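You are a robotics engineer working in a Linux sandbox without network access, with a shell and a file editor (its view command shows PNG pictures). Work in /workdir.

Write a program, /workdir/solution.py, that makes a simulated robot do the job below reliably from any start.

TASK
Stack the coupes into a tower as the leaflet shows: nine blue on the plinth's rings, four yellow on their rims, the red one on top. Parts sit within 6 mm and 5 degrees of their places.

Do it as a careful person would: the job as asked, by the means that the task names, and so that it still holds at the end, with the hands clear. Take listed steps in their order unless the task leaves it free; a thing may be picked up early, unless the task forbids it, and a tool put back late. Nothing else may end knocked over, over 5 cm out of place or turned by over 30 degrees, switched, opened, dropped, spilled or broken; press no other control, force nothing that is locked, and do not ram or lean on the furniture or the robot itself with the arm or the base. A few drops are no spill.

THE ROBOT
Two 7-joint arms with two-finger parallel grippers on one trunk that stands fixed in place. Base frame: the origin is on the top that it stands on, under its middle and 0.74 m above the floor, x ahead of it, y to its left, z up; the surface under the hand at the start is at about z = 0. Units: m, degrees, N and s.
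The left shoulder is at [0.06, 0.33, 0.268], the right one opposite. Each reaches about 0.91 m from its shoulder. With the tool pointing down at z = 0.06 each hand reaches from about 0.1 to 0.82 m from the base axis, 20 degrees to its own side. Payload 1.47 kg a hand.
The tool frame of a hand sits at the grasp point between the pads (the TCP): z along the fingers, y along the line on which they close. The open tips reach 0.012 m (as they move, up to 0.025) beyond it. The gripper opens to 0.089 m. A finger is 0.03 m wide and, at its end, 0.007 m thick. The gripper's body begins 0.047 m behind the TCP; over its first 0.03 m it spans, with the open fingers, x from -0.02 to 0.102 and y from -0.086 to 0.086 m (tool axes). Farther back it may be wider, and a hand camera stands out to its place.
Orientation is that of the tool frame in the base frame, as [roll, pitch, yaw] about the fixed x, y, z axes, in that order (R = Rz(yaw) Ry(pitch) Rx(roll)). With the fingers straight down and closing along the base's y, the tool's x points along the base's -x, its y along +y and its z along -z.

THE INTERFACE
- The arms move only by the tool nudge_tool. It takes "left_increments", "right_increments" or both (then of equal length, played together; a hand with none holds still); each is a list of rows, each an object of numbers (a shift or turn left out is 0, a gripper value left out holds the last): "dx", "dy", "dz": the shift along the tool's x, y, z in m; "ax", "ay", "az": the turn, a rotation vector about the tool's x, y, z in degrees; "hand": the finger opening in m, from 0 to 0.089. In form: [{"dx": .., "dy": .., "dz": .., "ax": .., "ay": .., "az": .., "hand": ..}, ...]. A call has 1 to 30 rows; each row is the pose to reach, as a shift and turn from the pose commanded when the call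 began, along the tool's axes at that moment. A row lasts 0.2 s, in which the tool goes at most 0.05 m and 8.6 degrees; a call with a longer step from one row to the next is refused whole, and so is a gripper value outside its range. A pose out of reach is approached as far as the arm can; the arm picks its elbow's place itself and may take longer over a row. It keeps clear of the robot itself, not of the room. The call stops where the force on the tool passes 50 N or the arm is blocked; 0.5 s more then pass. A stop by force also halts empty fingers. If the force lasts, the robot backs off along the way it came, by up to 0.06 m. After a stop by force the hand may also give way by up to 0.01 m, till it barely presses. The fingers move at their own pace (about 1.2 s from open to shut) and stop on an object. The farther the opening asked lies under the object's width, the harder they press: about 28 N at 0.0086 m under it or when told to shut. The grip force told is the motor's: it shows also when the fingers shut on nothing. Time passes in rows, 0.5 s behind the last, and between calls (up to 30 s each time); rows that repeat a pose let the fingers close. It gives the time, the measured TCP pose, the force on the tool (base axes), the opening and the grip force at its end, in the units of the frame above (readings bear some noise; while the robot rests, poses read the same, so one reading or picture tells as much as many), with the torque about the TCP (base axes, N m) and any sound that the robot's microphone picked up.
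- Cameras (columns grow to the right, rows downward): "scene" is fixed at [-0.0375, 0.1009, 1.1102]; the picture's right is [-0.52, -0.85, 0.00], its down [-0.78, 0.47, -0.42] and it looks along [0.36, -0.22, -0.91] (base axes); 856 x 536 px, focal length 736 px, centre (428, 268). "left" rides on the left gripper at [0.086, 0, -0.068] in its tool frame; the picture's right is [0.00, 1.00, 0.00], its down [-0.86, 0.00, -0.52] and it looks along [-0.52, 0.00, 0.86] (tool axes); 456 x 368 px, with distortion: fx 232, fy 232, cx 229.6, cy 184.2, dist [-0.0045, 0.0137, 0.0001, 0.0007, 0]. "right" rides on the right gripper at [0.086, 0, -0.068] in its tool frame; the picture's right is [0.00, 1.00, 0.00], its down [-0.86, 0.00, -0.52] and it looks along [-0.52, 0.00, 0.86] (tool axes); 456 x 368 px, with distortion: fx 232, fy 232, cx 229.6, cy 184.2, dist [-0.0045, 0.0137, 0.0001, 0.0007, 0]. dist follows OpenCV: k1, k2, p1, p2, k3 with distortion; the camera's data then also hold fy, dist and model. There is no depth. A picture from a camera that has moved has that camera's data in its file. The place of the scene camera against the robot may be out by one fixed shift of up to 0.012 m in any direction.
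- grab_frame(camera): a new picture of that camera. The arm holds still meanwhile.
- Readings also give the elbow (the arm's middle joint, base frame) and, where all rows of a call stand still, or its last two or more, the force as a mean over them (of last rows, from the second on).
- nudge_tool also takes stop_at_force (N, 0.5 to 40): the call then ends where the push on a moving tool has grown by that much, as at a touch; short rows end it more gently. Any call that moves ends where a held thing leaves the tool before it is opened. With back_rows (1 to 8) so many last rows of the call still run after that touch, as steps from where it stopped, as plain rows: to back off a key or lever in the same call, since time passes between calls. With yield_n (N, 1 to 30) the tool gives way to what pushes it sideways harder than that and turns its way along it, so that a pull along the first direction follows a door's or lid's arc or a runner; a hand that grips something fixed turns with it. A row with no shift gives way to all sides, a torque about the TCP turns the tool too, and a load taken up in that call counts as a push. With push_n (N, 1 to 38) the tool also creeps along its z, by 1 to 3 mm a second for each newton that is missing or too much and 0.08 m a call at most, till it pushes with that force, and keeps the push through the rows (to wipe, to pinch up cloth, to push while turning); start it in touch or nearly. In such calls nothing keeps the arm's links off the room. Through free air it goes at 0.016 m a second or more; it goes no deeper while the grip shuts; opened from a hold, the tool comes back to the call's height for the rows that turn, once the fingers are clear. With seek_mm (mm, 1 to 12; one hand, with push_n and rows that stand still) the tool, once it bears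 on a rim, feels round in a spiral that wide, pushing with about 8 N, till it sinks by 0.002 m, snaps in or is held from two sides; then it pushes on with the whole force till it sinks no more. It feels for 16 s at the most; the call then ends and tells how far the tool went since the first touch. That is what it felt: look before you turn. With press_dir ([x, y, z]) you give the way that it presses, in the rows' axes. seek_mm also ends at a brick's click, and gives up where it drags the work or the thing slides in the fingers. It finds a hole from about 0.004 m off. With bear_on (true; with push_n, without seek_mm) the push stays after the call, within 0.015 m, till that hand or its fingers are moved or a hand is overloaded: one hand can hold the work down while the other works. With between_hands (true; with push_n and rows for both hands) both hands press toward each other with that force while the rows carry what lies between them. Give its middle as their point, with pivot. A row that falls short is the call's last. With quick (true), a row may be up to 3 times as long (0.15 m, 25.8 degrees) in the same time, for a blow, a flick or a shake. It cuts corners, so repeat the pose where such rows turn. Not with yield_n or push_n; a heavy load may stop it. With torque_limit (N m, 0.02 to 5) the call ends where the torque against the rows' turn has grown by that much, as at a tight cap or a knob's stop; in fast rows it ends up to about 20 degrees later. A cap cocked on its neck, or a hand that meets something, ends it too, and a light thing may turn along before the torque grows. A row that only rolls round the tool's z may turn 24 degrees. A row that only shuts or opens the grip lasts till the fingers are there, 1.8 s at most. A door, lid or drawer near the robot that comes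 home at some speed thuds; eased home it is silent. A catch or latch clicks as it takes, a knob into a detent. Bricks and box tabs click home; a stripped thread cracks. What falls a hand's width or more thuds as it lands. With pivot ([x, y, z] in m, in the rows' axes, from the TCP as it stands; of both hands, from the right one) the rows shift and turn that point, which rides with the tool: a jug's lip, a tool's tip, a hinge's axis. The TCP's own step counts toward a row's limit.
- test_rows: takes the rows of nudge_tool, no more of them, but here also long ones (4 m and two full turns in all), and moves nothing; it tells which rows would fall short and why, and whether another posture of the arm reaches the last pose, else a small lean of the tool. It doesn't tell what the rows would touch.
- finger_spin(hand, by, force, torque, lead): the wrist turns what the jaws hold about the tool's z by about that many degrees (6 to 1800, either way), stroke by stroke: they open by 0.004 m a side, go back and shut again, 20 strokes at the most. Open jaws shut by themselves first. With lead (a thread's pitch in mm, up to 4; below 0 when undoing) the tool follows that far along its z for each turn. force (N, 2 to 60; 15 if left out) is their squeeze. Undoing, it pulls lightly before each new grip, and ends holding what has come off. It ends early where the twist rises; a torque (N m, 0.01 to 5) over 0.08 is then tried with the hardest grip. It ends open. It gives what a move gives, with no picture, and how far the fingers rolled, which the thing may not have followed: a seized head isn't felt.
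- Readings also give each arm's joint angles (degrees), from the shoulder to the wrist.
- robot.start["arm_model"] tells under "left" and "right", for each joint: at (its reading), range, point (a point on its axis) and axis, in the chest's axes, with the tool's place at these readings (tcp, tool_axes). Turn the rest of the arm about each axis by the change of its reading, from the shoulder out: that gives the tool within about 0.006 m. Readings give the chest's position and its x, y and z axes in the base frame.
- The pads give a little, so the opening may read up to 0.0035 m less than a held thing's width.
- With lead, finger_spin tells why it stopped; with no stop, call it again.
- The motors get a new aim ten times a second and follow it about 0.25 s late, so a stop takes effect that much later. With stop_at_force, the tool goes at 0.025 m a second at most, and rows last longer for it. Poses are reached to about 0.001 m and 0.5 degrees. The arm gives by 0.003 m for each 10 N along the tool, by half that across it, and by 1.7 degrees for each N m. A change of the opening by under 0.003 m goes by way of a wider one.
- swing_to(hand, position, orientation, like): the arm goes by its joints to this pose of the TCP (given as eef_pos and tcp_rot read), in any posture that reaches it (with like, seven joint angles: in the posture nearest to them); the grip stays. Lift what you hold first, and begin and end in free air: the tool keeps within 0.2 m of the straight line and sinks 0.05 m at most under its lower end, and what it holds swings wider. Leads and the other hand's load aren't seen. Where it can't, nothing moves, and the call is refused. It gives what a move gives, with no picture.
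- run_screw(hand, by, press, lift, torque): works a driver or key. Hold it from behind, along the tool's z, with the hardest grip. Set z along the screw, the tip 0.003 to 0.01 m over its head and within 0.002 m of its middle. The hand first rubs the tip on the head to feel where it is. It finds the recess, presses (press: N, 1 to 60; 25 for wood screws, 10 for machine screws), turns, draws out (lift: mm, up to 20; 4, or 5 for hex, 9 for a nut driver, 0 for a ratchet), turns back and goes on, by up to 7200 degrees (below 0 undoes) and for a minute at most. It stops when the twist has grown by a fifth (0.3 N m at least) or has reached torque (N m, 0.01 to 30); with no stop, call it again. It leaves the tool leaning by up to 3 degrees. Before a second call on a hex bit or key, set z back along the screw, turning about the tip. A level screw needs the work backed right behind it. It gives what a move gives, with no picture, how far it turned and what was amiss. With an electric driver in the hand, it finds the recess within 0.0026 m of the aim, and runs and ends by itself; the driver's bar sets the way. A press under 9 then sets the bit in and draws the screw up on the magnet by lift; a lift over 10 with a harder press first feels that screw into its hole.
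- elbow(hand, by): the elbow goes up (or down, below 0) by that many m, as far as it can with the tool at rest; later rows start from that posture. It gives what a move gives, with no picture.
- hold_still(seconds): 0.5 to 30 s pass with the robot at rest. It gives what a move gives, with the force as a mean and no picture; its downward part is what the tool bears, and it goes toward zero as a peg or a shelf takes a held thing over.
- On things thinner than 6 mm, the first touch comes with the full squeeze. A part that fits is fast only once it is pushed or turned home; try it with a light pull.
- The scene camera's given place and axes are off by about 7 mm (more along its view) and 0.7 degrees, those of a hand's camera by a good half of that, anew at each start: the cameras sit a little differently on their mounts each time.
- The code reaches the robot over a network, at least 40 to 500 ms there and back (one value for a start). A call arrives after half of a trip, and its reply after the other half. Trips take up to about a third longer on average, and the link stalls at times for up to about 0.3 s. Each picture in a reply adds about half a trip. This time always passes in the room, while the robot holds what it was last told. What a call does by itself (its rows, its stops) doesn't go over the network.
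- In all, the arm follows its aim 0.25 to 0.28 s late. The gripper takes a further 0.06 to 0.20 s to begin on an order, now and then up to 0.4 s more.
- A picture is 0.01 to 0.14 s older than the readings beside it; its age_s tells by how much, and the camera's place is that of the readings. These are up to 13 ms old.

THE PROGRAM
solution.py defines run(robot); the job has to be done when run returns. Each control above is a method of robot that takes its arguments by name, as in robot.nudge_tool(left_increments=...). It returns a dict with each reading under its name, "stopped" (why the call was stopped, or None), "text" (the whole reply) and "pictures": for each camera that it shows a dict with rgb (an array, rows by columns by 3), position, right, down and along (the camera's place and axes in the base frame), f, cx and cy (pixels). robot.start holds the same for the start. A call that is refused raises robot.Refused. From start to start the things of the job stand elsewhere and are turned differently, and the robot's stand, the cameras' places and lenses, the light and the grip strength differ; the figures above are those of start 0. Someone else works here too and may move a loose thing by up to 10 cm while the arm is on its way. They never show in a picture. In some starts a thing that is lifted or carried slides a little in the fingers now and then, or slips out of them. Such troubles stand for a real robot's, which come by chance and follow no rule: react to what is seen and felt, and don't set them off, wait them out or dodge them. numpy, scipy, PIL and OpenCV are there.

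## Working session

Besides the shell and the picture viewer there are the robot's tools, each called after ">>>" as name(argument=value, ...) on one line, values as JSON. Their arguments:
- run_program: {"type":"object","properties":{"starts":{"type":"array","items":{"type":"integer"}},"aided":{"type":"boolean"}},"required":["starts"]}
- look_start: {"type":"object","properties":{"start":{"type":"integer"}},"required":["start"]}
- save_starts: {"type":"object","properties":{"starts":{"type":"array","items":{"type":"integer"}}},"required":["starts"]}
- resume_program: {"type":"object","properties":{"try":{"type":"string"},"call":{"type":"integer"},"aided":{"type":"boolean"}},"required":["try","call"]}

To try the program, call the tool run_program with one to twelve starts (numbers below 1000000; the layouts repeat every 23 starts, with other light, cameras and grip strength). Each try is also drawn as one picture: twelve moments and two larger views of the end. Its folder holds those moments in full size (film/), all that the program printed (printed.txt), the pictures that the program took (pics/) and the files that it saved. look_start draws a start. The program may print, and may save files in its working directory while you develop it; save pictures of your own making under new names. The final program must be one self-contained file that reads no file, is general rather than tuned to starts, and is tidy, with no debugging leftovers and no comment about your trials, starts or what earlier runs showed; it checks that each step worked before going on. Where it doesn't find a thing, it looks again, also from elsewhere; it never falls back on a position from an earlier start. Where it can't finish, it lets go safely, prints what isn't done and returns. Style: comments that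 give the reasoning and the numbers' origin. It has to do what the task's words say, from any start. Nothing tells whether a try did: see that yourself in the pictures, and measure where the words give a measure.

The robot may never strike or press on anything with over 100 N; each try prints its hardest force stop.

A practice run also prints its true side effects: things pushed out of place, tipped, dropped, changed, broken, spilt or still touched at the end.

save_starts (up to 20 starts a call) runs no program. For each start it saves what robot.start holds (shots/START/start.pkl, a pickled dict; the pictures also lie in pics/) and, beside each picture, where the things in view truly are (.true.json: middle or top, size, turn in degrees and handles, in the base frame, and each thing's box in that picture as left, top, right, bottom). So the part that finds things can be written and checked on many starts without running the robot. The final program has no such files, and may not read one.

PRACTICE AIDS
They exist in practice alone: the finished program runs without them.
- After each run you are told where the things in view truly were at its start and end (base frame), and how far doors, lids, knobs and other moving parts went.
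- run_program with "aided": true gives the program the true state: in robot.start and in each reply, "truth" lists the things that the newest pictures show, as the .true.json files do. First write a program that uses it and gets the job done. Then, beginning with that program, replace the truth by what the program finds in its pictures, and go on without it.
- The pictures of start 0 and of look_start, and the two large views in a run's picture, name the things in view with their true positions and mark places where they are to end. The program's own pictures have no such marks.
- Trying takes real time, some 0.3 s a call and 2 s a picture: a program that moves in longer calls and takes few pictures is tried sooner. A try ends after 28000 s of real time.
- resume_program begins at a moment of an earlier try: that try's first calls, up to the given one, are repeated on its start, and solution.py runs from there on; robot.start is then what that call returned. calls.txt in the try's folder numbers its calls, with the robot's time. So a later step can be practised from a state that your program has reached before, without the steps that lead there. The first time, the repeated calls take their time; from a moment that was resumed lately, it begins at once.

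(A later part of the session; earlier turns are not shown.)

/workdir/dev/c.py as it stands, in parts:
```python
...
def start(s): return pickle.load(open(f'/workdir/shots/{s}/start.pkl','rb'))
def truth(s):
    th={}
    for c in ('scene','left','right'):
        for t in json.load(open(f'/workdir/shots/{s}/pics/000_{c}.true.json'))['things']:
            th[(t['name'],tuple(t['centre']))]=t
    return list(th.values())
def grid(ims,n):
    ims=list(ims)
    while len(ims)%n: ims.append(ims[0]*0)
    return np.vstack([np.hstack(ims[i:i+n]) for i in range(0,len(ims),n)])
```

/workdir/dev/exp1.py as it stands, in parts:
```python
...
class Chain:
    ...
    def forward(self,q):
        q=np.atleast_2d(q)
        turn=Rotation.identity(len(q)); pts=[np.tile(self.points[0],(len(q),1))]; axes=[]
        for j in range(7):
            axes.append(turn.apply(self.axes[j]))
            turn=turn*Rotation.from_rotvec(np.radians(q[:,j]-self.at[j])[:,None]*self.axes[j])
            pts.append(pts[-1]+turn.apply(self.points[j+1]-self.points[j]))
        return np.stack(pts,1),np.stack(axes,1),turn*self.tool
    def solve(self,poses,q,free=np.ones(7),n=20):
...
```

```bash
cd /workdir/runs/010_start4; cut -c1-260 printed.txt | grep -v '^\(left\|right\|chest\|head\)' | head -260
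```

```text
front 5.4 [0.3893, -0.3307, 0.3312] [14.0, -30.0, -10.8, 127.4, -5.2, 81.9, 5.3] [-0.0361, -0.3636, 0.5476] None
elbow 6.3 [0.3893, -0.3306, 0.3311] [14.0, -30.0, -10.8, 127.4, -5.2, 81.9, 5.2] [-0.0361, -0.3636, 0.5476] None
t: 6.3
front 11.8 [0.3896, 0.3302, 0.3303] [13.8, -29.7, -10.4, 127.3, -5.4, 82.0, 5.8] [-0.0362, 0.3654, 0.5475] None
elbow 12.7 [0.3896, 0.3299, 0.3304] [13.9, -29.7, -10.5, 127.3, -5.3, 82.0, 5.6] [-0.0362, 0.3654, 0.5475] None
t: 12.7
own 0 0.1 0 30 True 
own 0 0.1 0 45 True 
own 0 0.1 45 30 False left hand would fall short: row 22, 23, 24, 25, 26 (row 22: the arm would meet the robot's body; short by 0.004 m and 0.0 degrees; no clear posture reaches the last pose from here)
own 0 0.1 -45 45 False left hand would fall short: row 23, 24, 25, 26 (row 23: the arm would meet the robot's body; short by 0.017 m and 0.0 degrees; no clear posture reaches the last pose from here)
own 0 0.1 90 45 False left hand would fall short: row 23, 24, 25, 26 (row 23: the arm would meet the robot's body; short by 0.02 m and 0.0 degrees; no clear posture reaches the last pose from here)
own 0 0.1 90 -45 False left hand would fall short: row 23, 24, 25, 26 (row 23: the arm would meet the robot's body; short by 0.022 m and 0.0 degrees; no clear posture reaches the last pose from here)
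own 0 0.1 -90 -45 False left hand would fall short: row 23, 24, 25, 26 (row 23: the arm would meet the robot's body; short by 0.026 m and 0.0 degrees; no clear posture reaches the last pose from here)
own 0 0.1 130 -30 False left hand would fall short: row 24, 25, 26 (row 24: the arm would meet the robot's body; short by 0.021 m and 0.0 degrees; no clear posture reaches the last pose from here)
own 0 0.1 -130 -30 False left hand would fall short: row 24, 25, 26 (row 24: the arm would meet the robot's body; short by 0.023 m and 0.0 degrees; no clear posture reaches the last pose from here)
own 0 0.1 130 -45 False left hand would fall short: row 24, 25, 26 (row 24: the arm would meet the robot's body; short by 0.015 m and 0.0 degrees; no clear posture reaches the last pose from here)
own 0 0.1 -130 -45 False left hand would fall short: row 24, 25, 26 (row 24: the arm would meet the robot's body; short by 0.017 m and 0.0 degrees; no clear posture reaches the last pose from here)
own 0 0.1 115 -45 False left hand would fall short: row 24, 25, 26 (row 24: the arm would meet the robot's body; short by 0.029 m and 0.0 degrees; no clear posture reaches the last pose from here)
own 0 0.125 0 30 True 
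own 0 0.125 0 45 True 
own 0 0.125 45 30 False left hand would fall short: row 26 (row 26: the arm would meet the robot's body; short by 0.023 m and 0.0 degrees; no clear posture reaches the last pose from here; it does with the tool turned by [9.0, 9.0, -8.0] degrees about the base
own 0 0.125 -45 45 False left hand would fall short: row 26 (row 26: the arm would meet the robot's body; short by 0.02 m and 0.0 degrees; no clear posture reaches the last pose from here; it does with the tool turned by [-13.0, -2.0, 8.0] degrees about the ba
own 0 0.125 90 45 False left hand would fall short: row 24, 25, 26 (row 24: the arm would meet the robot's body; short by 0.031 m and 0.0 degrees; no clear posture reaches the last pose from here)
own 0 0.125 90 -45 False left hand would fall short: row 24, 25, 26 (row 24: the arm would meet the robot's body; short by 0.028 m and 0.0 degrees; no clear posture reaches the last pose from here)
own 0 0.125 -90 -45 False left hand would fall short: row 24, 25, 26 (row 24: the arm would meet the robot's body; short by 0.03 m and 0.0 degrees; no clear posture reaches the last pose from here)
own 0 0.125 130 -30 False left hand would fall short: row 26 (row 26: the arm would meet the robot's body; short by 0.025 m and 0.0 degrees; no clear posture reaches the last pose from here; it does with the tool turned by [-17.0, 20.0, 15.0] degrees about the
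own 0 0.125 -130 -30 False left hand would fall short: row 26 (row 26: the arm would meet the robot's body; short by 0.025 m and 0.0 degrees; no clear posture reaches the last pose from here; it does with the tool turned by [-4.0, 28.0, -11.0] degrees about th
own 0 0.125 130 -45 False left hand would fall short: row 26 (row 26: the arm would meet the robot's body; short by 0.024 m and 0.0 degrees; no clear posture reaches the last pose from here; it does with the tool turned by [-14.0, 16.0, 21.0] degrees about the
own 0 0.125 -130 -45 False left hand would fall short: row 26 (row 26: the arm would meet the robot's body; short by 0.024 m and 0.0 degrees; no clear posture reaches the last pose from here; it does with the tool turned by [-7.0, 25.0, -15.0] degrees about th
own 0 0.125 115 -45 False left hand would fall short: row 25, 26 (row 25: the arm would meet the robot's body; short by 0.039 m and 0.0 degrees; no clear posture reaches the last pose from here; it does with the tool turned by [-9.0, 19.0, 21.0] degrees about 
own 0 0.16 0 30 True 
own 0 0.16 0 45 True 
own 0 0.16 45 30 True 
own 0 0.16 -45 45 True 
own 0 0.16 90 45 True 
own 0 0.16 90 -45 True 
own 0 0.16 -90 -45 True 
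own 0 0.16 130 -30 True 
own 0 0.16 -130 -30 True 
own 0 0.16 130 -45 True 
own 0 0.16 -130 -45 True 
own 0 0.16 115 -45 True 
own -80 0.1 0 30 True 
own -80 0.1 0 45 True 
own -80 0.1 45 30 False left hand would fall short: row 22, 23, 24, 25, 26 (row 22: the arm would meet the robot's body; short by 0.013 m and 2.0 degrees; no clear posture reaches the last pose from here)
own -80 0.1 -45 45 False left hand would fall short: row 24, 25, 26 (row 24: the arm would meet the robot's body; short by 0.027 m and 2.0 degrees; no clear posture reaches the last pose from here; it does with the tool turned by [12.0, 17.0, 21.0] degrees abo
own -80 0.1 90 45 False left hand would fall short: row 22, 23, 24, 25, 26 (row 22: the arm would meet the robot's body; short by 0.007 m and 1.0 degrees; no clear posture reaches the last pose from here)
own -80 0.1 90 -45 False left hand would fall short: row 22, 23, 24, 25, 26 (row 22: the arm would meet the robot's body; short by 0.02 m and 3.0 degrees; no clear posture reaches the last pose from here)
own -80 0.1 -90 -45 False left hand would fall short: row 24, 25, 26 (row 24: the arm would meet the robot's body; short by 0.041 m and 7.0 degrees; no clear posture reaches the last pose from here)
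own -80 0.1 130 -30 False left hand would fall short: row 23, 24, 25, 26 (row 23: the arm would meet the robot's body; short by 0.012 m and 2.0 degrees; no clear posture reaches the last pose from here)
own -80 0.1 -130 -30 False left hand would fall short: row 23, 24, 25, 26 (row 23: the arm would meet the robot's body; short by 0.038 m and 6.0 degrees; no clear posture reaches the last pose from here)
own -80 0.1 130 -45 False left hand would fall short: row 24, 25, 26 (row 24: the arm would meet the robot's body; short by 0.025 m and 3.0 degrees; no clear posture reaches the last pose from here)
own -80 0.1 -130 -45 False left hand would fall short: row 23, 24, 25, 26 (row 23: the arm would meet the robot's body; short by 0.018 m and 3.0 degrees; no clear posture reaches the last pose from here)
own -80 0.1 115 -45 False left hand would fall short: row 23, 24, 25, 26 (row 23: the arm would meet the robot's body; short by 0.012 m and 2.0 degrees; no clear posture reaches the last pose from here)
own -80 0.125 0 30 True 
own -80 0.125 0 45 True 
own -80 0.125 45 30 True 
own -80 0.125 -45 45 True 
own -80 0.125 90 45 False left hand would fall short: row 23, 24, 25, 26 (row 23: the arm would meet the robot's body; short by 0.013 m and 2.0 degrees; no clear posture reaches the last pose from here; it does with the tool turned by [21.0, 4.0, -21.0] degree
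own -80 0.125 90 -45 False left hand would fall short: row 23, 24, 25, 26 (row 23: the arm would meet the robot's body; short by 0.019 m and 3.0 degrees; no clear posture reaches the last pose from here; it does with the tool turned by [10.0, 2.0, 11.0] degree
own -80 0.125 -90 -45 False left hand would fall short: row 24, 25, 26 (row 24: the arm would meet the robot's body; short by 0.017 m and 3.0 degrees; no clear posture reaches the last pose from here; it does with the tool turned by [21.0, 4.0, -21.0] degrees 
own -80 0.125 130 -30 True 
own -80 0.125 -130 -30 False left hand would fall short: row 23, 24, 25, 26 (row 23: the arm would meet the robot's body; short by 0.013 m and 2.0 degrees; another posture of the arm reaches the last pose)
own -80 0.125 130 -45 True 
own -80 0.125 -130 -45 False left hand would fall short: row 24, 25, 26 (row 24: the arm would meet the robot's body; short by 0.044 m and 8.0 degrees; another posture of the arm reaches the last pose)
own -80 0.125 115 -45 True 
own -80 0.16 0 30 True 
own -80 0.16 0 45 True 
own -80 0.16 45 30 True 
own -80 0.16 -45 45 False left hand would fall short: row 24, 25, 26 (row 24: the arm would meet the robot's body; short by 0.016 m and 1.0 degrees; no clear posture reaches the last pose from here; it does with the tool turned by [-6.0, -9.0, -11.0] degrees a
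own -80 0.16 90 45 True 
own -80 0.16 90 -45 True 
own -80 0.16 -90 -45 True 
own -80 0.16 130 -30 True 
own -80 0.16 -130 -30 False left hand would fall short: row 24, 25, 26 (row 24: the arm would meet the robot's body; short by 0.033 m and 5.0 degrees; another posture of the arm reaches the last pose)
own -80 0.16 130 -45 False left hand would fall short: row 24, 25, 26 (row 24: the arm would meet the robot's body; short by 0.028 m and 2.0 degrees; no clear posture reaches the last pose from here; it does with the tool turned by [7.0, 8.0, 11.0] degrees abo
own -80 0.16 -130 -45 False left hand would fall short: row 24 (row 24: the arm would meet the robot's body; short by 0.009 m and 1.0 degrees; another posture of the arm reaches the last pose)
own -80 0.16 115 -45 False left hand would fall short: row 23, 24, 25, 26 (row 23: the arm would meet the robot's body; short by 0.03 m and 5.0 degrees; another posture of the arm reaches the last pose)
park 25.1 [0.3456, 0.4969, 0.3992] [1.8, -29.6, -22.2, 113.8, -10.6, 93.8, 11.3] [-0.0431, 0.354, 0.5457] None
other -90 0.1 0 0 False right hand would fall short: row 20, 21, 22, 23, 24, 25, 26 (row 20: the arm would meet the other arm; short by 0.007 m and 1.0 degrees; no clear posture reaches the last pose from here)
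other -90 0.1 -90 0 False right hand would fall short: row 21, 22, 23, 24, 25, 26 (row 21: the arm would meet the other arm; short by 0.034 m and 3.0 degrees; no clear posture reaches the last pose from here)
other -90 0.1 90 0 False right hand would fall short: row 22, 23, 24, 25, 26 (row 22: the arm would meet the other arm; short by 0.027 m and 3.0 degrees; no clear posture reaches the last pose from here)
other -90 0.1 -130 0 False right hand would fall short: row 20, 21, 22, 23, 24, 25, 26 (row 20: the arm would meet the other arm; short by 0.012 m and 1.0 degrees; no clear posture reaches the last pose from here)
other -90 0.1 0 -20 False right hand would fall short: row 21, 22, 23, 24, 25, 26 (row 21: the arm would meet the other arm; short by 0.02 m and 2.0 degrees; no clear posture reaches the last pose from here; it does with the tool turned by [15.0, 0.0, 0.0] deg
other -90 0.1 -90 20 False right hand would fall short: row 21, 22, 23, 24, 25, 26 (row 21: the arm would meet the other arm; short by 0.014 m and 1.0 degrees; no clear posture reaches the last pose from here)
other -90 0.1 -90 -20 False right hand would fall short: row 20, 21, 22, 23, 24, 25, 26 (row 20: the arm would meet the other arm; short by 0.023 m and 2.0 degrees; no clear posture reaches the last pose from here)
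other -90 0.125 0 0 False right hand would fall short: row 21, 22, 23, 24, 25, 26 (row 21: the arm would meet the other arm; short by 0.027 m and 3.0 degrees; no clear posture reaches the last pose from here; it does with the tool turned by [30.0, 0.0, 0.0] de
other -90 0.125 -90 0 False right hand would fall short: row 21, 22, 23, 24, 25, 26 (row 21: the arm would meet the other arm; short by 0.017 m and 2.0 degrees; no clear posture reaches the last pose from here; it does with the tool turned by [30.0, 0.0, 0.0] 
other -90 0.125 90 0 False right hand would fall short: row 23, 24, 25, 26 (row 23: the arm would meet the other arm; short by 0.045 m and 5.0 degrees; no clear posture reaches the last pose from here; it does with the tool turned by [21.0, 21.0, 0.0] degrees 
other -90 0.125 -130 0 False right hand would fall short: row 21, 22, 23, 24, 25, 26 (row 21: the arm would meet the other arm; short by 0.028 m and 3.0 degrees; no clear posture reaches the last pose from here; it does with the tool turned by [23.0, -19.0, 0.
other -90 0.125 0 -20 False right hand would fall short: row 21, 22, 23, 24, 25, 26 (row 21: the arm would meet the other arm; short by 0.017 m and 2.0 degrees; no clear posture reaches the last pose from here; it does with the tool turned by [11.0, 10.0, 4.0]
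other -90 0.125 -90 20 False right hand would fall short: row 22, 23, 24, 25, 26 (row 22: the arm would meet the other arm; short by 0.026 m and 3.0 degrees; no clear posture reaches the last pose from here; it does with the tool turned by [14.0, 0.0, -5.0] de
other -90 0.125 -90 -20 False right hand would fall short: row 20, 21, 22, 23, 24, 25, 26 (row 20: the arm would meet the other arm; short by 0.009 m and 1.0 degrees; no clear posture reaches the last pose from here; it does with the tool turned by [20.0, -21.
other -90 0.16 0 0 False right hand would fall short: row 21, 22, 23, 24, 25, 26 (row 21: the arm would meet the other arm; short by 0.016 m and 2.0 degrees; no clear posture reaches the last pose from here; it does with the tool turned by [11.0, 11.0, 0.0] de
other -90 0.16 -90 0 False right hand would fall short: row 21, 22, 23, 24, 25, 26 (row 21: the arm would meet the other arm; short by 0.007 m and 1.0 degrees; no clear posture reaches the last pose from here; it does with the tool turned by [15.0, 0.0, 0.0] d
other -90 0.16 90 0 False right hand would fall short: row 23, 24, 25, 26 (row 23: the arm would meet the other arm; short by 0.028 m and 3.0 degrees; no clear posture reaches the last pose from here; it does with the tool turned by [0.0, 15.0, 0.0] degrees ab
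other -90 0.16 -130 0 False right hand would fall short: row 22, 23, 24, 25, 26 (row 22: the arm would meet the other arm; short by 0.03 m and 4.0 degrees; no clear posture reaches the last pose from here; it does with the tool turned by [11.0, -10.0, 0.0] deg
other -90 0.16 0 -20 False right hand would fall short: row 21, 22, 23, 24, 25, 26 (row 21: the arm would meet the other arm; short by 0.004 m and 0.0 degrees; another posture of the arm reaches the last pose)
other -90 0.16 -90 20 False right hand would fall short: row 22, 23, 24, 25 (row 22: the arm would meet the other arm; short by 0.012 m and 1.0 degrees; another posture of the arm reaches the last pose)
other -90 0.16 -90 -20 False right hand would fall short: row 21, 22, 23, 24, 25, 26 (row 21: the arm would meet the other arm; short by 0.026 m and 3.0 degrees; another posture of the arm reaches the last pose)
other -45 0.1 0 0 False right hand would fall short: row 20, 21, 22, 23, 24, 25, 26 (row 20: the arm would meet the other arm; short by 0.013 m and 1.0 degrees; no clear posture reaches the last pose from here)
other -45 0.1 -90 0 False right hand would fall short: row 21, 22, 23, 24, 25, 26 (row 21: the arm would meet the other arm; short by 0.009 m and 1.0 degrees; no clear posture reaches the last pose from here)
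other -45 0.1 90 0 False right hand would fall short: row 21, 22, 23, 24, 25, 26 (row 21: the arm would meet the other arm; short by 0.007 m and 1.0 degrees; no clear posture reaches the last pose from here)
other -45 0.1 -130 0 False right hand would fall short: row 22, 23, 24, 25, 26 (row 22: the arm would meet the other arm; short by 0.033 m and 3.0 degrees; no clear posture reaches the last pose from here; it does with the tool turned by [11.0, 10.0, 0.0] degr
other -45 0.1 0 -20 False right hand would fall short: row 21, 22, 23, 24, 25, 26 (row 21: the arm would meet the other arm; short by 0.026 m and 2.0 degrees; no clear posture reaches the last pose from here)
other -45 0.1 -90 20 False right hand would fall short: row 23, 24, 25, 26 (row 23: the arm would meet the other arm; short by 0.023 m and 2.0 degrees; no clear posture reaches the last pose from here)
other -45 0.1 -90 -20 False right hand would fall short: row 20, 21, 22, 23, 24, 25, 26 (row 20: the arm would meet the other arm; short by 0.02 m and 2.0 degrees; no clear posture reaches the last pose from here)
other -45 0.125 0 0 False right hand would fall short: row 21, 22, 23, 24, 25, 26 (row 21: the arm would meet the other arm; short by 0.021 m and 2.0 degrees; no clear posture reaches the last pose from here; it does with the tool turned by [2.0, 15.0, 0.0] de
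other -45 0.125 -90 0 False right hand would fall short: row 22, 23, 24, 25, 26 (row 22: the arm would meet the other arm; short by 0.012 m and 1.0 degrees; no clear posture reaches the last pose from here; it does with the tool turned by [15.0, -2.0, 0.0] deg
other -45 0.125 90 0 False right hand would fall short: row 22, 23, 24, 25, 26 (row 22: the arm would meet the other arm; short by 0.027 m and 2.0 degrees; no clear posture reaches the last pose from here; it does with the tool turned by [2.0, 15.0, 0.0] degre
other -45 0.125 -130 0 False right hand would fall short: row 22, 23, 24, 25, 26 (row 22: the arm would meet the other arm; short by 0.01 m and 1.0 degrees; no clear posture reaches the last pose from here; it does with the tool turned by [-10.0, 11.0, 0.0] de
other -45 0.125 0 -20 False right hand would fall short: row 21, 22, 23, 24, 25, 26 (row 21: the arm would meet the other arm; short by 0.005 m and 0.0 degrees; no clear posture reaches the last pose from here; it does with the tool turned by [2.0, 14.0, 5.0] 
other -45 0.125 -90 20 True 
other -45 0.125 -90 -20 False right hand would fall short: row 21, 22, 23, 24, 25, 26 (row 21: the arm would meet the other arm; short by 0.031 m and 3.0 degrees; no clear posture reaches the last pose from here; it does with the tool turned by [5.0, 30.0, 0.0
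other -45 0.16 0 0 False right hand would fall short: row 22, 23 (row 22: the arm would meet the other arm; short by 0.014 m and 1.0 degrees; another posture of the arm reaches the last pose)
other -45 0.16 -90 0 True 
other -45 0.16 90 0 False right hand would fall short: row 23, 24, 25, 26 (row 23: the arm would meet the other arm; short by 0.034 m and 3.0 degrees; another posture of the arm reaches the last pose)
other -45 0.16 -130 0 True 
other -45 0.16 0 -20 True 
other -45 0.16 -90 20 True 
other -45 0.16 -90 -20 False right hand would fall short: row 22, 23, 24, 25, 26 (row 22: the arm would meet the other arm; short by 0.027 m and 2.0 degrees; no clear posture reaches the last pose from here; it does with the tool turned by [3.0, 15.0, 0.0] deg
other 0 0.1 0 0 False right hand would fall short: row 20, 21, 22, 23, 24, 25, 26 (row 20: the arm would meet the other arm; short by 0.016 m and 1.0 degrees; no clear posture reaches the last pose from here)
other 0 0.1 -90 0 False right hand would fall short: row 22, 23, 24, 25, 26 (row 22: the arm would meet the other arm; short by 0.032 m and 2.0 degrees; no clear posture reaches the last pose from here)
other 0 0.1 90 0 False right hand would fall short: row 21, 22, 23, 24, 25, 26 (row 21: the arm would meet the other arm; short by 0.023 m and 2.0 degrees; no clear posture reaches the last pose from here)
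other 0 0.1 -130 0 False right hand would fall short: row 22, 23, 24, 25, 26 (row 22: the arm would meet the other arm; short by 0.028 m and 2.0 degrees; no clear posture reaches the last pose from here)
other 0 0.1 0 -20 False right hand would fall short: row 20, 21, 22, 23, 24, 25, 26 (row 20: the arm would meet the other arm; short by 0.013 m and 1.0 degrees; no clear posture reaches the last pose from here)
other 0 0.1 -90 20 True 
other 0 0.1 -90 -20 False right hand would fall short: row 20, 21, 22, 23, 24, 25, 26 (row 20: the arm would meet the other arm; short by 0.025 m and 2.0 degrees; no clear posture reaches the last pose from here)
other 0 0.125 0 0 False right hand would fall short: row 21, 22, 23, 24, 25, 26 (row 21: the arm would meet the other arm; short by 0.019 m and 1.0 degrees; no clear posture reaches the last pose from here)
other 0 0.125 -90 0 False right hand would fall short: row 24, 25, 26 (row 24: the arm would meet the other arm; short by 0.027 m and 0.0 degrees; no clear posture reaches the last pose from here; it does with the tool turned by [3.0, 15.0, 0.0] degrees about 
other 0 0.125 90 0 False right hand would fall short: row 22, 23, 24, 25, 26 (row 22: the arm would meet the other arm; short by 0.043 m and 3.0 degrees; no clear posture reaches the last pose from here)
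other 0 0.125 -130 0 False right hand would fall short: row 23, 26 (row 23: the arm would meet the other arm; short by 0.005 m and 0.0 degrees; no clear posture reaches the last pose from here)
other 0 0.125 0 -20 False right hand would fall short: row 21, 22, 23, 24, 25, 26 (row 21: the arm would meet the other arm; short by 0.016 m and 1.0 degrees; no clear posture reaches the last pose from here)
other 0 0.125 -90 20 True 
other 0 0.125 -90 -20 False right hand would fall short: row 21, 22, 23, 24, 25, 26 (row 21: the arm would meet the other arm; short by 0.031 m and 2.0 degrees; no clear posture reaches the last pose from here; it does with the tool turned by [6.0, 29.0, 0.0] 
other 0 0.16 0 0 True 
other 0 0.16 -90 0 True 
other 0 0.16 90 0 False right hand would fall short: row 23, 24, 25, 26 (row 23: the arm would meet the other arm; short by 0.028 m and 2.0 degrees; no clear posture reaches the last pose from here; it does with the tool turned by [26.0, 16.0, 0.0] degrees abo
other 0 0.16 -130 0 True 
other 0 0.16 0 -20 False right hand would fall short: row 25, 26 (row 25: the arm would meet the robot's body; short by 0.005 m and 0.0 degrees; no clear posture reaches the last pose from here; it does with the tool turned by [3.0, 14.0, 5.0] degrees about th
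other 0 0.16 -90 20 True 
other 0 0.16 -90 -20 False right hand would fall short: row 23, 24, 25, 26 (row 23: the arm would meet the other arm; short by 0.01 m and 1.0 degrees; no clear posture reaches the last pose from here; it does with the tool turned by [12.0, 8.0, 4.0] degrees ab
pole (0.01, 0.11) 0 0 False left hand would fall short: row 23, 24, 25, 26 (row 23: the arm would meet the robot's body; short by 0.003 m and 1.0 degrees; no clear posture reaches the last pose from here; it does with the tool turned by [-13.0, -8.0, 0.0] degr
pole (0.01, 0.11) 0 15 False left hand would fall short: row 23, 24, 25, 26 (row 23: the arm would meet the robot's body; short by 0.012 m and 3.0 degrees; no clear posture reaches the last pose from here; it does with the tool turned by [-6.0, -28.0, -8.0] de
pole (0.01, 0.11) 60 0 True 
pole (0.01, 0.11) 90 0 True 
pole (0.01, 0.11) -90 0 False left hand would fall short: row 20, 21, 22, 23, 24, 25, 26 (row 20: the arm would meet the robot's body; short by 0.002 m and 20.0 degrees; another posture of the arm reaches the last pose)
pole (0.01, 0.11) 120 0 True 
pole (0.01, 0.11) 60 20 True 
pole (0.01, 0.11) 90 20 True 
pole (0.01, 0.11) 90 -20 True 
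pole (0.01, 0.11) 120 -20 True 
pole (0.01, 0.11) 120 -40 False left hand would fall short: row 20, 21, 22, 23, 24, 25, 26 (row 20: the arm would meet the robot's body; short by 0.02 m and 4.0 degrees; no clear posture reaches the last pose from here; it does with the tool turned by [-5.0, -
pole (0.04, 0.11) 0 0 True 
pole (0.04, 0.11) 0 15 True 
pole (0.04, 0.11) 60 0 True 
pole (0.04, 0.11) 90 0 True 
pole (0.04, 0.11) -90 0 False left hand would fall short: row 20, 21, 22, 23, 24, 25, 26 (row 20: the arm would meet the robot's body; short by 0.004 m and 27.0 degrees; another posture of the arm reaches the last pose)
pole (0.04, 0.11) 120 0 True 
pole (0.04, 0.11) 60 20 True 
pole (0.04, 0.11) 90 20 True 
pole (0.04, 0.11) 90 -20 True 
pole (0.04, 0.11) 120 -20 True 
pole (0.04, 0.11) 120 -40 False left hand would fall short: row 21, 22, 23, 24, 25, 26 (row 21: the arm would meet the robot's body; short by 0.027 m and 6.0 degrees; no clear posture reaches the last pose from here; it does with the tool turned by [6.0, -14.0
pole (0.1, 0.03) 0 0 True 
pole (0.1, 0.03) 0 15 True 
pole (0.1, 0.03) 60 0 True 
pole (0.1, 0.03) 90 0 True 
pole (0.1, 0.03) -90 0 False left hand would fall short: row 21, 22, 23, 24, 25, 26 (row 21: the arm would meet the robot's body; short by 0.004 m and 32.0 degrees; no clear posture reaches the last pose from here; it does with the tool turned by [-15.0, -2.0,
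pole (0.1, 0.03) 120 0 True 
pole (0.1, 0.03) 60 20 True 
pole (0.1, 0.03) 90 20 True 
pole (0.1, 0.03) 90 -20 True 
pole (0.1, 0.03) 120 -20 True 
pole (0.1, 0.03) 120 -40 False left hand would fall short: row 23, 24, 25, 26 (row 23: the arm would meet the robot's body; short by 0.011 m and 1.0 degrees; no clear posture reaches the last pose from here; it does with the tool turned by [9.0, 7.0, 10.0] deg
pole (0.11, 0.0) 0 0 True 
pole (0.11, 0.0) 0 15 True 
pole (0.11, 0.0) 60 0 True 
pole (0.11, 0.0) 90 0 True 
pole (0.11, 0.0) -90 0 False left hand would fall short: row 21, 22, 23, 24, 25, 26 (row 21: the arm would meet the robot's body; short by 0.004 m and 34.0 degrees; no clear posture reaches the last pose from here; it does with the tool turned by [-12.0, 9.0, 
pole (0.11, 0.0) 120 0 True 
pole (0.11, 0.0) 60 20 True 
pole (0.11, 0.0) 90 20 True 
pole (0.11, 0.0) 90 -20 True 
pole (0.11, 0.0) 120 -20 True 
pole (0.11, 0.0) 120 -40 True 
go (0.3, -60, 0.22, 0, 0) 43.0 [0.2108, 0.0716, 0.2213] [44.4, -34.8, 13.3, 148.3, 8.3, 66.2, -7.9] [-0.0398, 0.4082, 0.5366] None
go (0.3, -60, 0.22, 120, 0) 47.0 [0.21, 0.0695, 0.2196] [18.3, -41.7, 35.3, 147.4, 24.2, 70.5, 97.7] [-0.1027, 0.3493, 0.5128] None
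go (0.24, 10, 0.22, -60, 0) 50.6 [0.2973, 0.3712, 0.219] [20.4, -53.4, -24.3, 156.2, -20.0, 75.6, -39.7] [-0.1267, 0.4213, 0.4784] None
go (0.35, -70, 0.2, 0, 0) 53.5 [0.1786, -0.0012, 0.2008] [55.6, -21.9, 13.8, 142.7, 5.8, 58.6, -4.6] [0.0147, 0.3702, 0.5573] None
go (0.3, 0, 0.24, 0, 40) 57.2 [0.362, 0.3308, 0.2401] [18.0, 1.5, -18.3, 114.7, 0.3, 103.7, -0.5] [0.1206, 0.329, 0.5604] None
go (0.12, 0, 0.24, 0, 40) 59.0 [0.1783, 0.3293, 0.2395] [18.5, -36.9, -15.6, 147.9, -3.5, 107.8, 9.4] [-0.0617, 0.3862, 0.5339] None
go (0.3, 0, 0.24, 0, 40) 60.9 [0.3612, 0.3302, 0.2389] [19.4, 1.8, -19.6, 114.7, 0.3, 103.8, -0.6] [0.1202, 0.3243, 0.5597] None
go (0.3, -20, 0.24, 125, -40) 66.3 [0.3418, 0.2279, 0.2403] [-2.8, -10.9, 39.0, 127.1, -18.1, 92.9, 143.1] [0.0455, 0.2919, 0.5617] None
go (0.125, -20, 0.22, 125, -40) 68.2 [0.177, 0.287, 0.2201] [14.2, -49.7, 32.5, 156.1, -2.8, 99.0, 135.2] [-0.1398, 0.3499, 0.4899] None
go (0.33, -20, 0.24, 125, -40) 70.2 [0.3716, 0.2182, 0.2389] [-4.8, -3.6, 41.1, 121.1, -21.7, 94.0, 145.4] [0.0824, 0.301, 0.5636] None
go (0.33, -20, 0.24, 0, 0) 75.2 [0.3704, 0.2166, 0.2407] [32.2, -28.5, -10.4, 141.2, -5.7, 66.9, 5.3] [-0.0139, 0.3879, 0.5508] None
go (0.23, -80, 0.2, 0, 0) 77.7 [0.1003, 0.1039, 0.1996] [67.6, -51.7, 10.8, 161.1, 8.9, 70.4, -8.7] [-0.0232, 0.5103, 0.4901] None
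elbow 78.6 [0.1003, 0.1034, 0.2] [67.5, -51.6, 10.9, 161.1, 8.9, 70.3, -8.7] [-0.0232, 0.5103, 0.4901] None
swing [ 20.  -24.2   0.  136.8  -0.   67.4   0. ] 80.4 [0.3892, 0.2112, 0.2504] [20.8, -24.2, -0.9, 136.7, -0.3, 67.5, 0.3] [-0.0072, 0.3561, 0.5582] None
t: 80.4
swing in place [ 55.  -28.4 -30.  136.4 -14.7  69.4  13.3] 81.9 [0.3889, 0.2105, 0.2503] [52.2, -27.8, -27.7, 136.5, -13.5, 69.0, 12.3] [0.0242, 0.4214, 0.55] None
after 82.9 [0.3897, 0.2104, 0.2504] [52.1, -27.6, -27.7, 136.3, -13.4, 68.9, 12.1] [0.0217, 0.4168, 0.5518] None
```

```bash
cd /workdir/dev; cat > t6.py <<'E'
from c import *; from kin import *
np.set_printoptions(precision=1,suppress=True,linewidth=200)
log=pickle.load(open('../runs/010_start4/log.pkl','rb'))
st=log[0][2]; ch={s:Chain(st,s) for s in ('left','right')}
prev=st
for n,k,r in log[1:]:
    if n=='nudge_tool':
        side='left' if 'left_increments' in k else 'right'
        p0=np.array(prev[side+'_eef_pos']); R0=Rot.from_euler('xyz',prev[side+'_tcp_rot'],degrees=True)
        q=np.array(prev[side+'_joint angles'])
        for row in k[side+'_increments']:
            p=p0+R0.apply([row['dx'],row['dy'],row['dz']]); R=R0*Rot.from_rotvec([row['ax'],row['ay'],row['az']],degrees=True)
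            q,e,pts=ch[side].solve(np.r_[p,R.as_euler('xyz',degrees=True)],q,n=3)
        print(side,q[0],np.array(r[side+'_joint angles']),'elbow err mm',(pts[0,3]-r[side+'_elbow'])*1000, (ch[side].forward(r[side+'_joint angles'])[0][0,[3,7]]-[r[side+'_elbow'],r[side+'_eef_pos']]).ravel()*1000)
    if 'left_eef_pos' in r: prev=r
print([ (n,list(r.keys())) for n,k,r in log if n=='test_rows'][0])
print([ r for n,k,r in log if n=='elbow'][0]['text'])
E
python3 t6.py
```

```text
right [ 15.1 -29.8 -11.5 127.3  -5.7  82.    5.9] [ 14.  -30.  -10.8 127.4  -5.2  81.9   5.3] elbow err mm [ 1.8 -2.8  0.4] [-0.1 -0.6  0.   0.3 -0.  -0.2]
left [ 14.9 -29.8 -11.3 127.3  -5.7  82.    5.9] [ 13.8 -29.7 -10.4 127.3  -5.4  82.    5.8] elbow err mm [1.8 0.6 0.5] [ 1.3 -2.2  0.6  0.3  0.2 -0. ]
left [  1.  -29.6 -21.3 113.8 -10.3  94.   11.6] [  1.8 -29.6 -22.2 113.8 -10.6  93.8  11.3] elbow err mm [ 1.5 -3.   1.3] [ 1.5 -0.9  1.1  0.1 -0.  -0. ]
left [ 45.2 -35.3  13.  149.    8.2  65.7  -7.6] [ 44.4 -34.8  13.3 148.3   8.3  66.2  -7.9] elbow err mm [1.9 4.  0.2] [2.1 0.8 1.2 0.6 0.1 0.2]
left [ 17.5 -42.4  35.7 147.3  24.5  71.1  97.1] [ 18.3 -41.7  35.3 147.4  24.2  70.5  97.7] elbow err mm [-4.6  1.5  0.4] [-1.3  3.1  2.5  0.5  0.1  0.1]
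left [ 20.2 -53.6 -24.2 156.2 -19.9  75.9 -39.6] [ 20.4 -53.4 -24.3 156.2 -20.   75.6 -39.7] elbow err mm [-0.3  0.4  2.1] [ 0.7  1.1  2.7 -0.2 -0.5  0. ]
left [ 56.5 -21.9  12.7 143.1   5.5  58.6  -4.8] [ 55.6 -21.9  13.8 142.7   5.8  58.6  -4.6] elbow err mm [1.7 5.  1.7] [ 0.2  3.9  1.6  0.3 -0.1 -0.1]
left [ 20.2   1.  -20.1 115.2   0.3 103.8  -0.1] [ 18.    1.5 -18.3 114.7   0.3 103.7  -0.5] elbow err mm [-3.2 -0.7 -0.2] [-0.6 -1.  -0.8 -0.  -0.4  0.1]
left [ 16.9 -36.2 -14.6 147.5  -3.4 107.5   8.3] [ 18.5 -36.9 -15.6 147.9  -3.5 107.8   9.4] elbow err mm [-0.6 -5.   0.6] [-2.1  0.2 -1.2  0.3 -0.2  0.1]
left [ 21.1   1.1 -21.2 115.4   0.3 103.7  -0.3] [ 19.4   1.8 -19.6 114.7   0.3 103.8  -0.6] elbow err mm [-2.4  4.   0.4] [ 1.2  2.9 -0.4  0.2 -0.3 -0. ]
left [ -3.  -10.6  39.3 127.  -18.2  92.8 143.1] [ -2.8 -10.9  39.  127.1 -18.1  92.9 143.1] elbow err mm [2.4 4.2 1.8] [ 1.1  4.4  1.8  0.2  0.2 -0.3]
left [ 13.  -50.2  33.4 156.1  -2.5  99.  134.3] [ 14.2 -49.7  32.5 156.1  -2.8  99.  135.2] elbow err mm [ 1.4 -3.5 -0.7] [ 4.2  0.6  1.5  0.   0.2 -0.2]
left [ -4.8  -4.   41.3 121.2 -21.4  94.1 145.4] [ -4.8  -3.6  41.1 121.1 -21.7  94.  145.4] elbow err mm [-0.2 -3.9 -0.5] [ 1.8 -3.6 -0.6  0.2  0.2  0.1]
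left [ 31.1 -28.2  -9.9 141.3  -5.   66.7   4.3] [ 32.2 -28.5 -10.4 141.2  -5.7  66.9   5.3] elbow err mm [-0.8 -2.  -0.1] [-0.7  0.5 -0.6  0.4  0.1 -0. ]
left [ 67.5 -51.4  11.1 161.    9.   70.2  -8.6] [ 67.6 -51.7  10.8 161.1   8.9  70.4  -8.7] elbow err mm [-1.3 -2.2  1. ] [-1.1 -1.   0.   0.1 -0.   0.4]
left [ 52.2 -27.6 -27.8 136.3 -13.4  68.9  12.2] [ 52.1 -27.6 -27.7 136.3 -13.4  68.9  12.1] elbow err mm [-0.   3.1 -2.6] [-0.3  2.9 -2.6  0.5  0.1  0.3]
('test_rows', ['stopped', 'text', 'every row is in reach', 'truth', 'pictures'])
t: 6.3
left_eef_pos: [0.3581, 0.1587, 0.3192]
left_tcp_rot: [-180.0, 0.0, -180.0]
left_wrist_force: [0.1, 0.3, -0.2]
left_wrist_torque: [0.02, 0.01, -0.02]
left_finger_gap: 0.0888
left_grip_force: 0.1
left_joint angles: [61.6, -29.6, -24.5, 126.8, -12.0, 80.7, -138.1]
left_elbow: [0.0338, 0.4314, 0.5491]
right_eef_pos: [0.3893, -0.3306, 0.3311]
right_tcp_rot: [-179.8, -0.2, 0.1]
right_wrist_force: [-0.8, -0.7, 0.8]
right_wrist_torque: [0.01, -0.03, -0.01]
right_finger_gap: 0.089
right_grip_force: 0.0
right_joint angles: [14.0, -30.0, -10.8, 127.4, -5.2, 81.9, 5.2]
right_elbow: [-0.0361, -0.3636, 0.5476]
right hand out of reach, approached as far as the arm can: row 1
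chest position: [0.0002, -0.0, 0.268]
chest axes: [[1.0, 0.0, 0.0], [0.0, 1.0, 0.0], [0.0, 0.0, 1.0]]
head pan, tilt: [3.4, 62.5]
```

```bash
cd /workdir/dev; tail -50 ../runs/009_start4/printed.txt | cut -c1-260; python3 -c "
from c import *; from kin import *
np.set_printoptions(precision=3,suppress=True,linewidth=200)
ch=Chain(start(4),'right'); p,a,R=ch.forward([50,-46,-43,123,-30,93,31]); print(p[0],a[0]); print(p[0,4]-0.3425*a[0,4])
for L in range(23):
    s=start(L); pl=[t for k in (L,L+23) for t in truth(k) if 'plinth' in t['name']][0]['centre']
    out=[]
    for side in ('left','right'):
        ch=Chain(s,side); p,a,R=ch.forward(s[side+'_joint angles']); f=p[0,4]+0.3425*a[0,4]*(1 if side=='left' else -1)
        out.append('%s elbow %.2f fore %.2f tcp %.2f z %.2f'%(side,abs(p[0,3,1]-pl[1]),abs(f[1]-pl[1]),abs(p[0,7,1]-pl[1]),p[0,7,2]))
    print(L,pl,out)
"
```

```text
left_joint angles: [52.0, -71.6, 21.1, 175.2, 20.7, 76.1, 30.2]
left_elbow: [-0.1155, 0.5251, 0.4082]
right_eef_pos: [0.3801, -0.4232, 0.3393]
right_tcp_rot: [-179.8, -0.1, -16.3]
right_wrist_force: [0.3, -0.3, -0.5]
right_wrist_torque: [-0.04, -0.01, 0.01]
right_finger_gap: 0.0656
right_grip_force: 0.0
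right_joint angles: [50.4, -46.1, -43.5, 123.1, -29.7, 93.2, 31.5]
right_elbow: [-0.0285, -0.4964, 0.4989]
left joints allow a turn about the tool's z of: [210.0, -110.0]
chest position: [0.0002, -0.0, 0.268]
chest axes: [[1.0, 0.0, 0.0], [0.0, 1.0, 0.0], [0.0, 0.0, 1.0]]
head pan, tilt: [3.4, 62.5]
stops so far: 4, the hardest at 67 N
Traceback (most recent call last):
  File "solution.py", line 1014, in build
    held = self.pick(arm, coupe, pick)
  File "solution.py", line 948, in pick
    raise Trouble("the fingers met something on their way down")
<run_path>.Trouble: the fingers met something on their way down

During handling of the above exception, another exception occurred:

Traceback (most recent call last):
  File "solution.py", line 1031, in run
    Job(robot).build()
    ~~~~~~~~~~~~~~~~^^
  File "solution.py", line 1025, in build
    self.search()
    ~~~~~~~~~~~^^
  File "solution.py", line 801, in search
    self.go(arm, pose)
    ~~~~~~~^^^^^^^^^^^
  File "solution.py", line 856, in go
    self.engage(arm)
    ~~~~~~~~~~~^^^^^
  File "solution.py", line 851, in engage
    self.park(self.active)
    ~~~~~~~~~^^^^^^^^^^^^^
  File "solution.py", line 843, in park
    arm.move(*self.way(arm, arm.pose, self.rest_pose(arm), 0.025), step=0.048)
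    ~~~~~~~~^^^^^^^^^^^^^^^^^^^^^^^^^^^^^^^^^^^^^^^^^^^^^^^^^^^^^^^^^^^^^^^^^^
  File "solution.py", line 578, in move
    raise Trouble(f"the {self.side} arm stopped: {stopped}")
<run_path>.Trouble: the right arm stopped: stopped in row 10 (right hand): the arm was blocked; the commanded pose is now the measured one
[[ 0.06  -0.33   0.268]
 [ 0.06  -0.33   0.268]
 [-0.075 -0.491  0.472]
 [-0.031 -0.494  0.499]
 [ 0.305 -0.443  0.588]
 [ 0.305 -0.443  0.588]
 [ 0.38  -0.424  0.492]
 [ 0.382 -0.425  0.342]] [[ 0.     0.     1.   ]
 [-0.766  0.643  0.   ]
 [-0.462 -0.551  0.695]
 [-0.256  0.833  0.491]
 [ 0.964  0.259  0.063]
 [-0.259  0.966 -0.01 ]
 [ 0.013 -0.007 -1.   ]]
[-0.025 -0.532  0.567]
0 [0.379, -0.195, 0.006] ['left elbow 0.48 fore 0.49 tcp 0.24 z 0.34', 'right elbow 0.12 fore 0.12 tcp 0.24 z 0.26']
1 [0.254, -0.153, 0.006] ['left elbow 0.42 fore 0.41 tcp 0.14 z 0.25', 'right elbow 0.15 fore 0.16 tcp 0.58 z 0.35']
2 [0.255, 0.024, 0.006] ['left elbow 0.39 fore 0.39 tcp 0.12 z 0.31', 'right elbow 0.41 fore 0.41 tcp 0.16 z 0.28']
3 [0.223, -0.096, 0.006] ['left elbow 0.43 fore 0.42 tcp 0.16 z 0.33', 'right elbow 0.43 fore 0.47 tcp 0.19 z 0.33']
4 [0.246, -0.003, 0.006] ['left elbow 0.43 fore 0.44 tcp 0.16 z 0.32', 'right elbow 0.41 fore 0.42 tcp 0.14 z 0.33']
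5 [0.205, 0.142, 0.006] ['left elbow 0.38 fore 0.42 tcp 0.22 z 0.33', 'right elbow 0.43 fore 0.42 tcp 0.19 z 0.26']
6 [0.225, 0.137, 0.006] ['left elbow 0.11 fore 0.09 tcp 0.30 z 0.34', 'right elbow 0.41 fore 0.41 tcp 0.09 z 0.34']
7 [0.296, 0.007, 0.006] ['left elbow 0.42 fore 0.43 tcp 0.15 z 0.33', 'right elbow 0.48 fore 0.50 tcp 0.22 z 0.26']
8 [0.224, -0.134, 0.006] ['left elbow 0.40 fore 0.39 tcp 0.12 z 0.30', 'right elbow 0.17 fore 0.18 tcp 0.58 z 0.34']
9 [0.295, 0.0, 0.006] ['left elbow 0.32 fore 0.31 tcp 0.11 z 0.28', 'right elbow 0.43 fore 0.43 tcp 0.18 z 0.26']
10 [0.345, -0.013, 0.006] ['left elbow 0.37 fore 0.36 tcp 0.10 z 0.34', 'right elbow 0.50 fore 0.53 tcp 0.33 z 0.24']
11 [0.296, -0.149, 0.006] ['left elbow 0.41 fore 0.40 tcp 0.07 z 0.34', 'right elbow 0.16 fore 0.18 tcp 0.56 z 0.30']
12 [0.295, -0.2, 0.006] ['left elbow 0.46 fore 0.45 tcp 0.18 z 0.27', 'right elbow 0.07 fore 0.07 tcp 0.33 z 0.30']
13 [0.233, -0.078, 0.006] ['left elbow 0.36 fore 0.35 tcp 0.09 z 0.27', 'right elbow 0.16 fore 0.16 tcp 0.37 z 0.26']
14 [0.338, -0.103, 0.006] ['left elbow 0.38 fore 0.37 tcp 0.10 z 0.32', 'right elbow 0.39 fore 0.43 tcp 0.23 z 0.22']
15 [0.294, -0.018, 0.006] ['left elbow 0.37 fore 0.36 tcp 0.18 z 0.24', 'right elbow 0.47 fore 0.49 tcp 0.22 z 0.33']
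16 [0.298, -0.021, 0.006] ['left elbow 0.56 fore 0.59 tcp 0.29 z 0.34', 'right elbow 0.29 fore 0.27 tcp 0.07 z 0.26']
17 [0.383, -0.004, 0.006] ['left elbow 0.53 fore 0.57 tcp 0.27 z 0.35', 'right elbow 0.33 fore 0.31 tcp 0.12 z 0.27']
18 [0.371, 0.088, 0.006] ['left elbow 0.39 fore 0.41 tcp 0.18 z 0.24', 'right elbow 0.44 fore 0.43 tcp 0.23 z 0.27']
19 [0.219, 0.028, 0.006] ['left elbow 0.35 fore 0.35 tcp 0.19 z 0.27', 'right elbow 0.38 fore 0.38 tcp 0.16 z 0.26']
20 [0.201, 0.059, 0.006] ['left elbow 0.20 fore 0.19 tcp 0.38 z 0.34', 'right elbow 0.35 fore 0.34 tcp 0.09 z 0.32']
21 [0.245, -0.15, 0.006] ['left elbow 0.40 fore 0.38 tcp 0.10 z 0.24', 'right elbow 0.16 fore 0.17 tcp 0.56 z 0.35']
22 [0.261, -0.004, 0.006] ['left elbow 0.39 fore 0.39 tcp 0.23 z 0.27', 'right elbow 0.40 fore 0.40 tcp 0.12 z 0.34']
```

```bash
cd /workdir/dev; python3 -c "
from c import *
ims=[cv2.resize(cv2.imread(f'../shots/{k}/pics/000_scene.png'),(428,268)) for k in (0,12,1,21,5,6,8,11,18,23,35,28)]
cv2.imwrite('z.png',grid(ims,3))"
```

```text
(no output)
```

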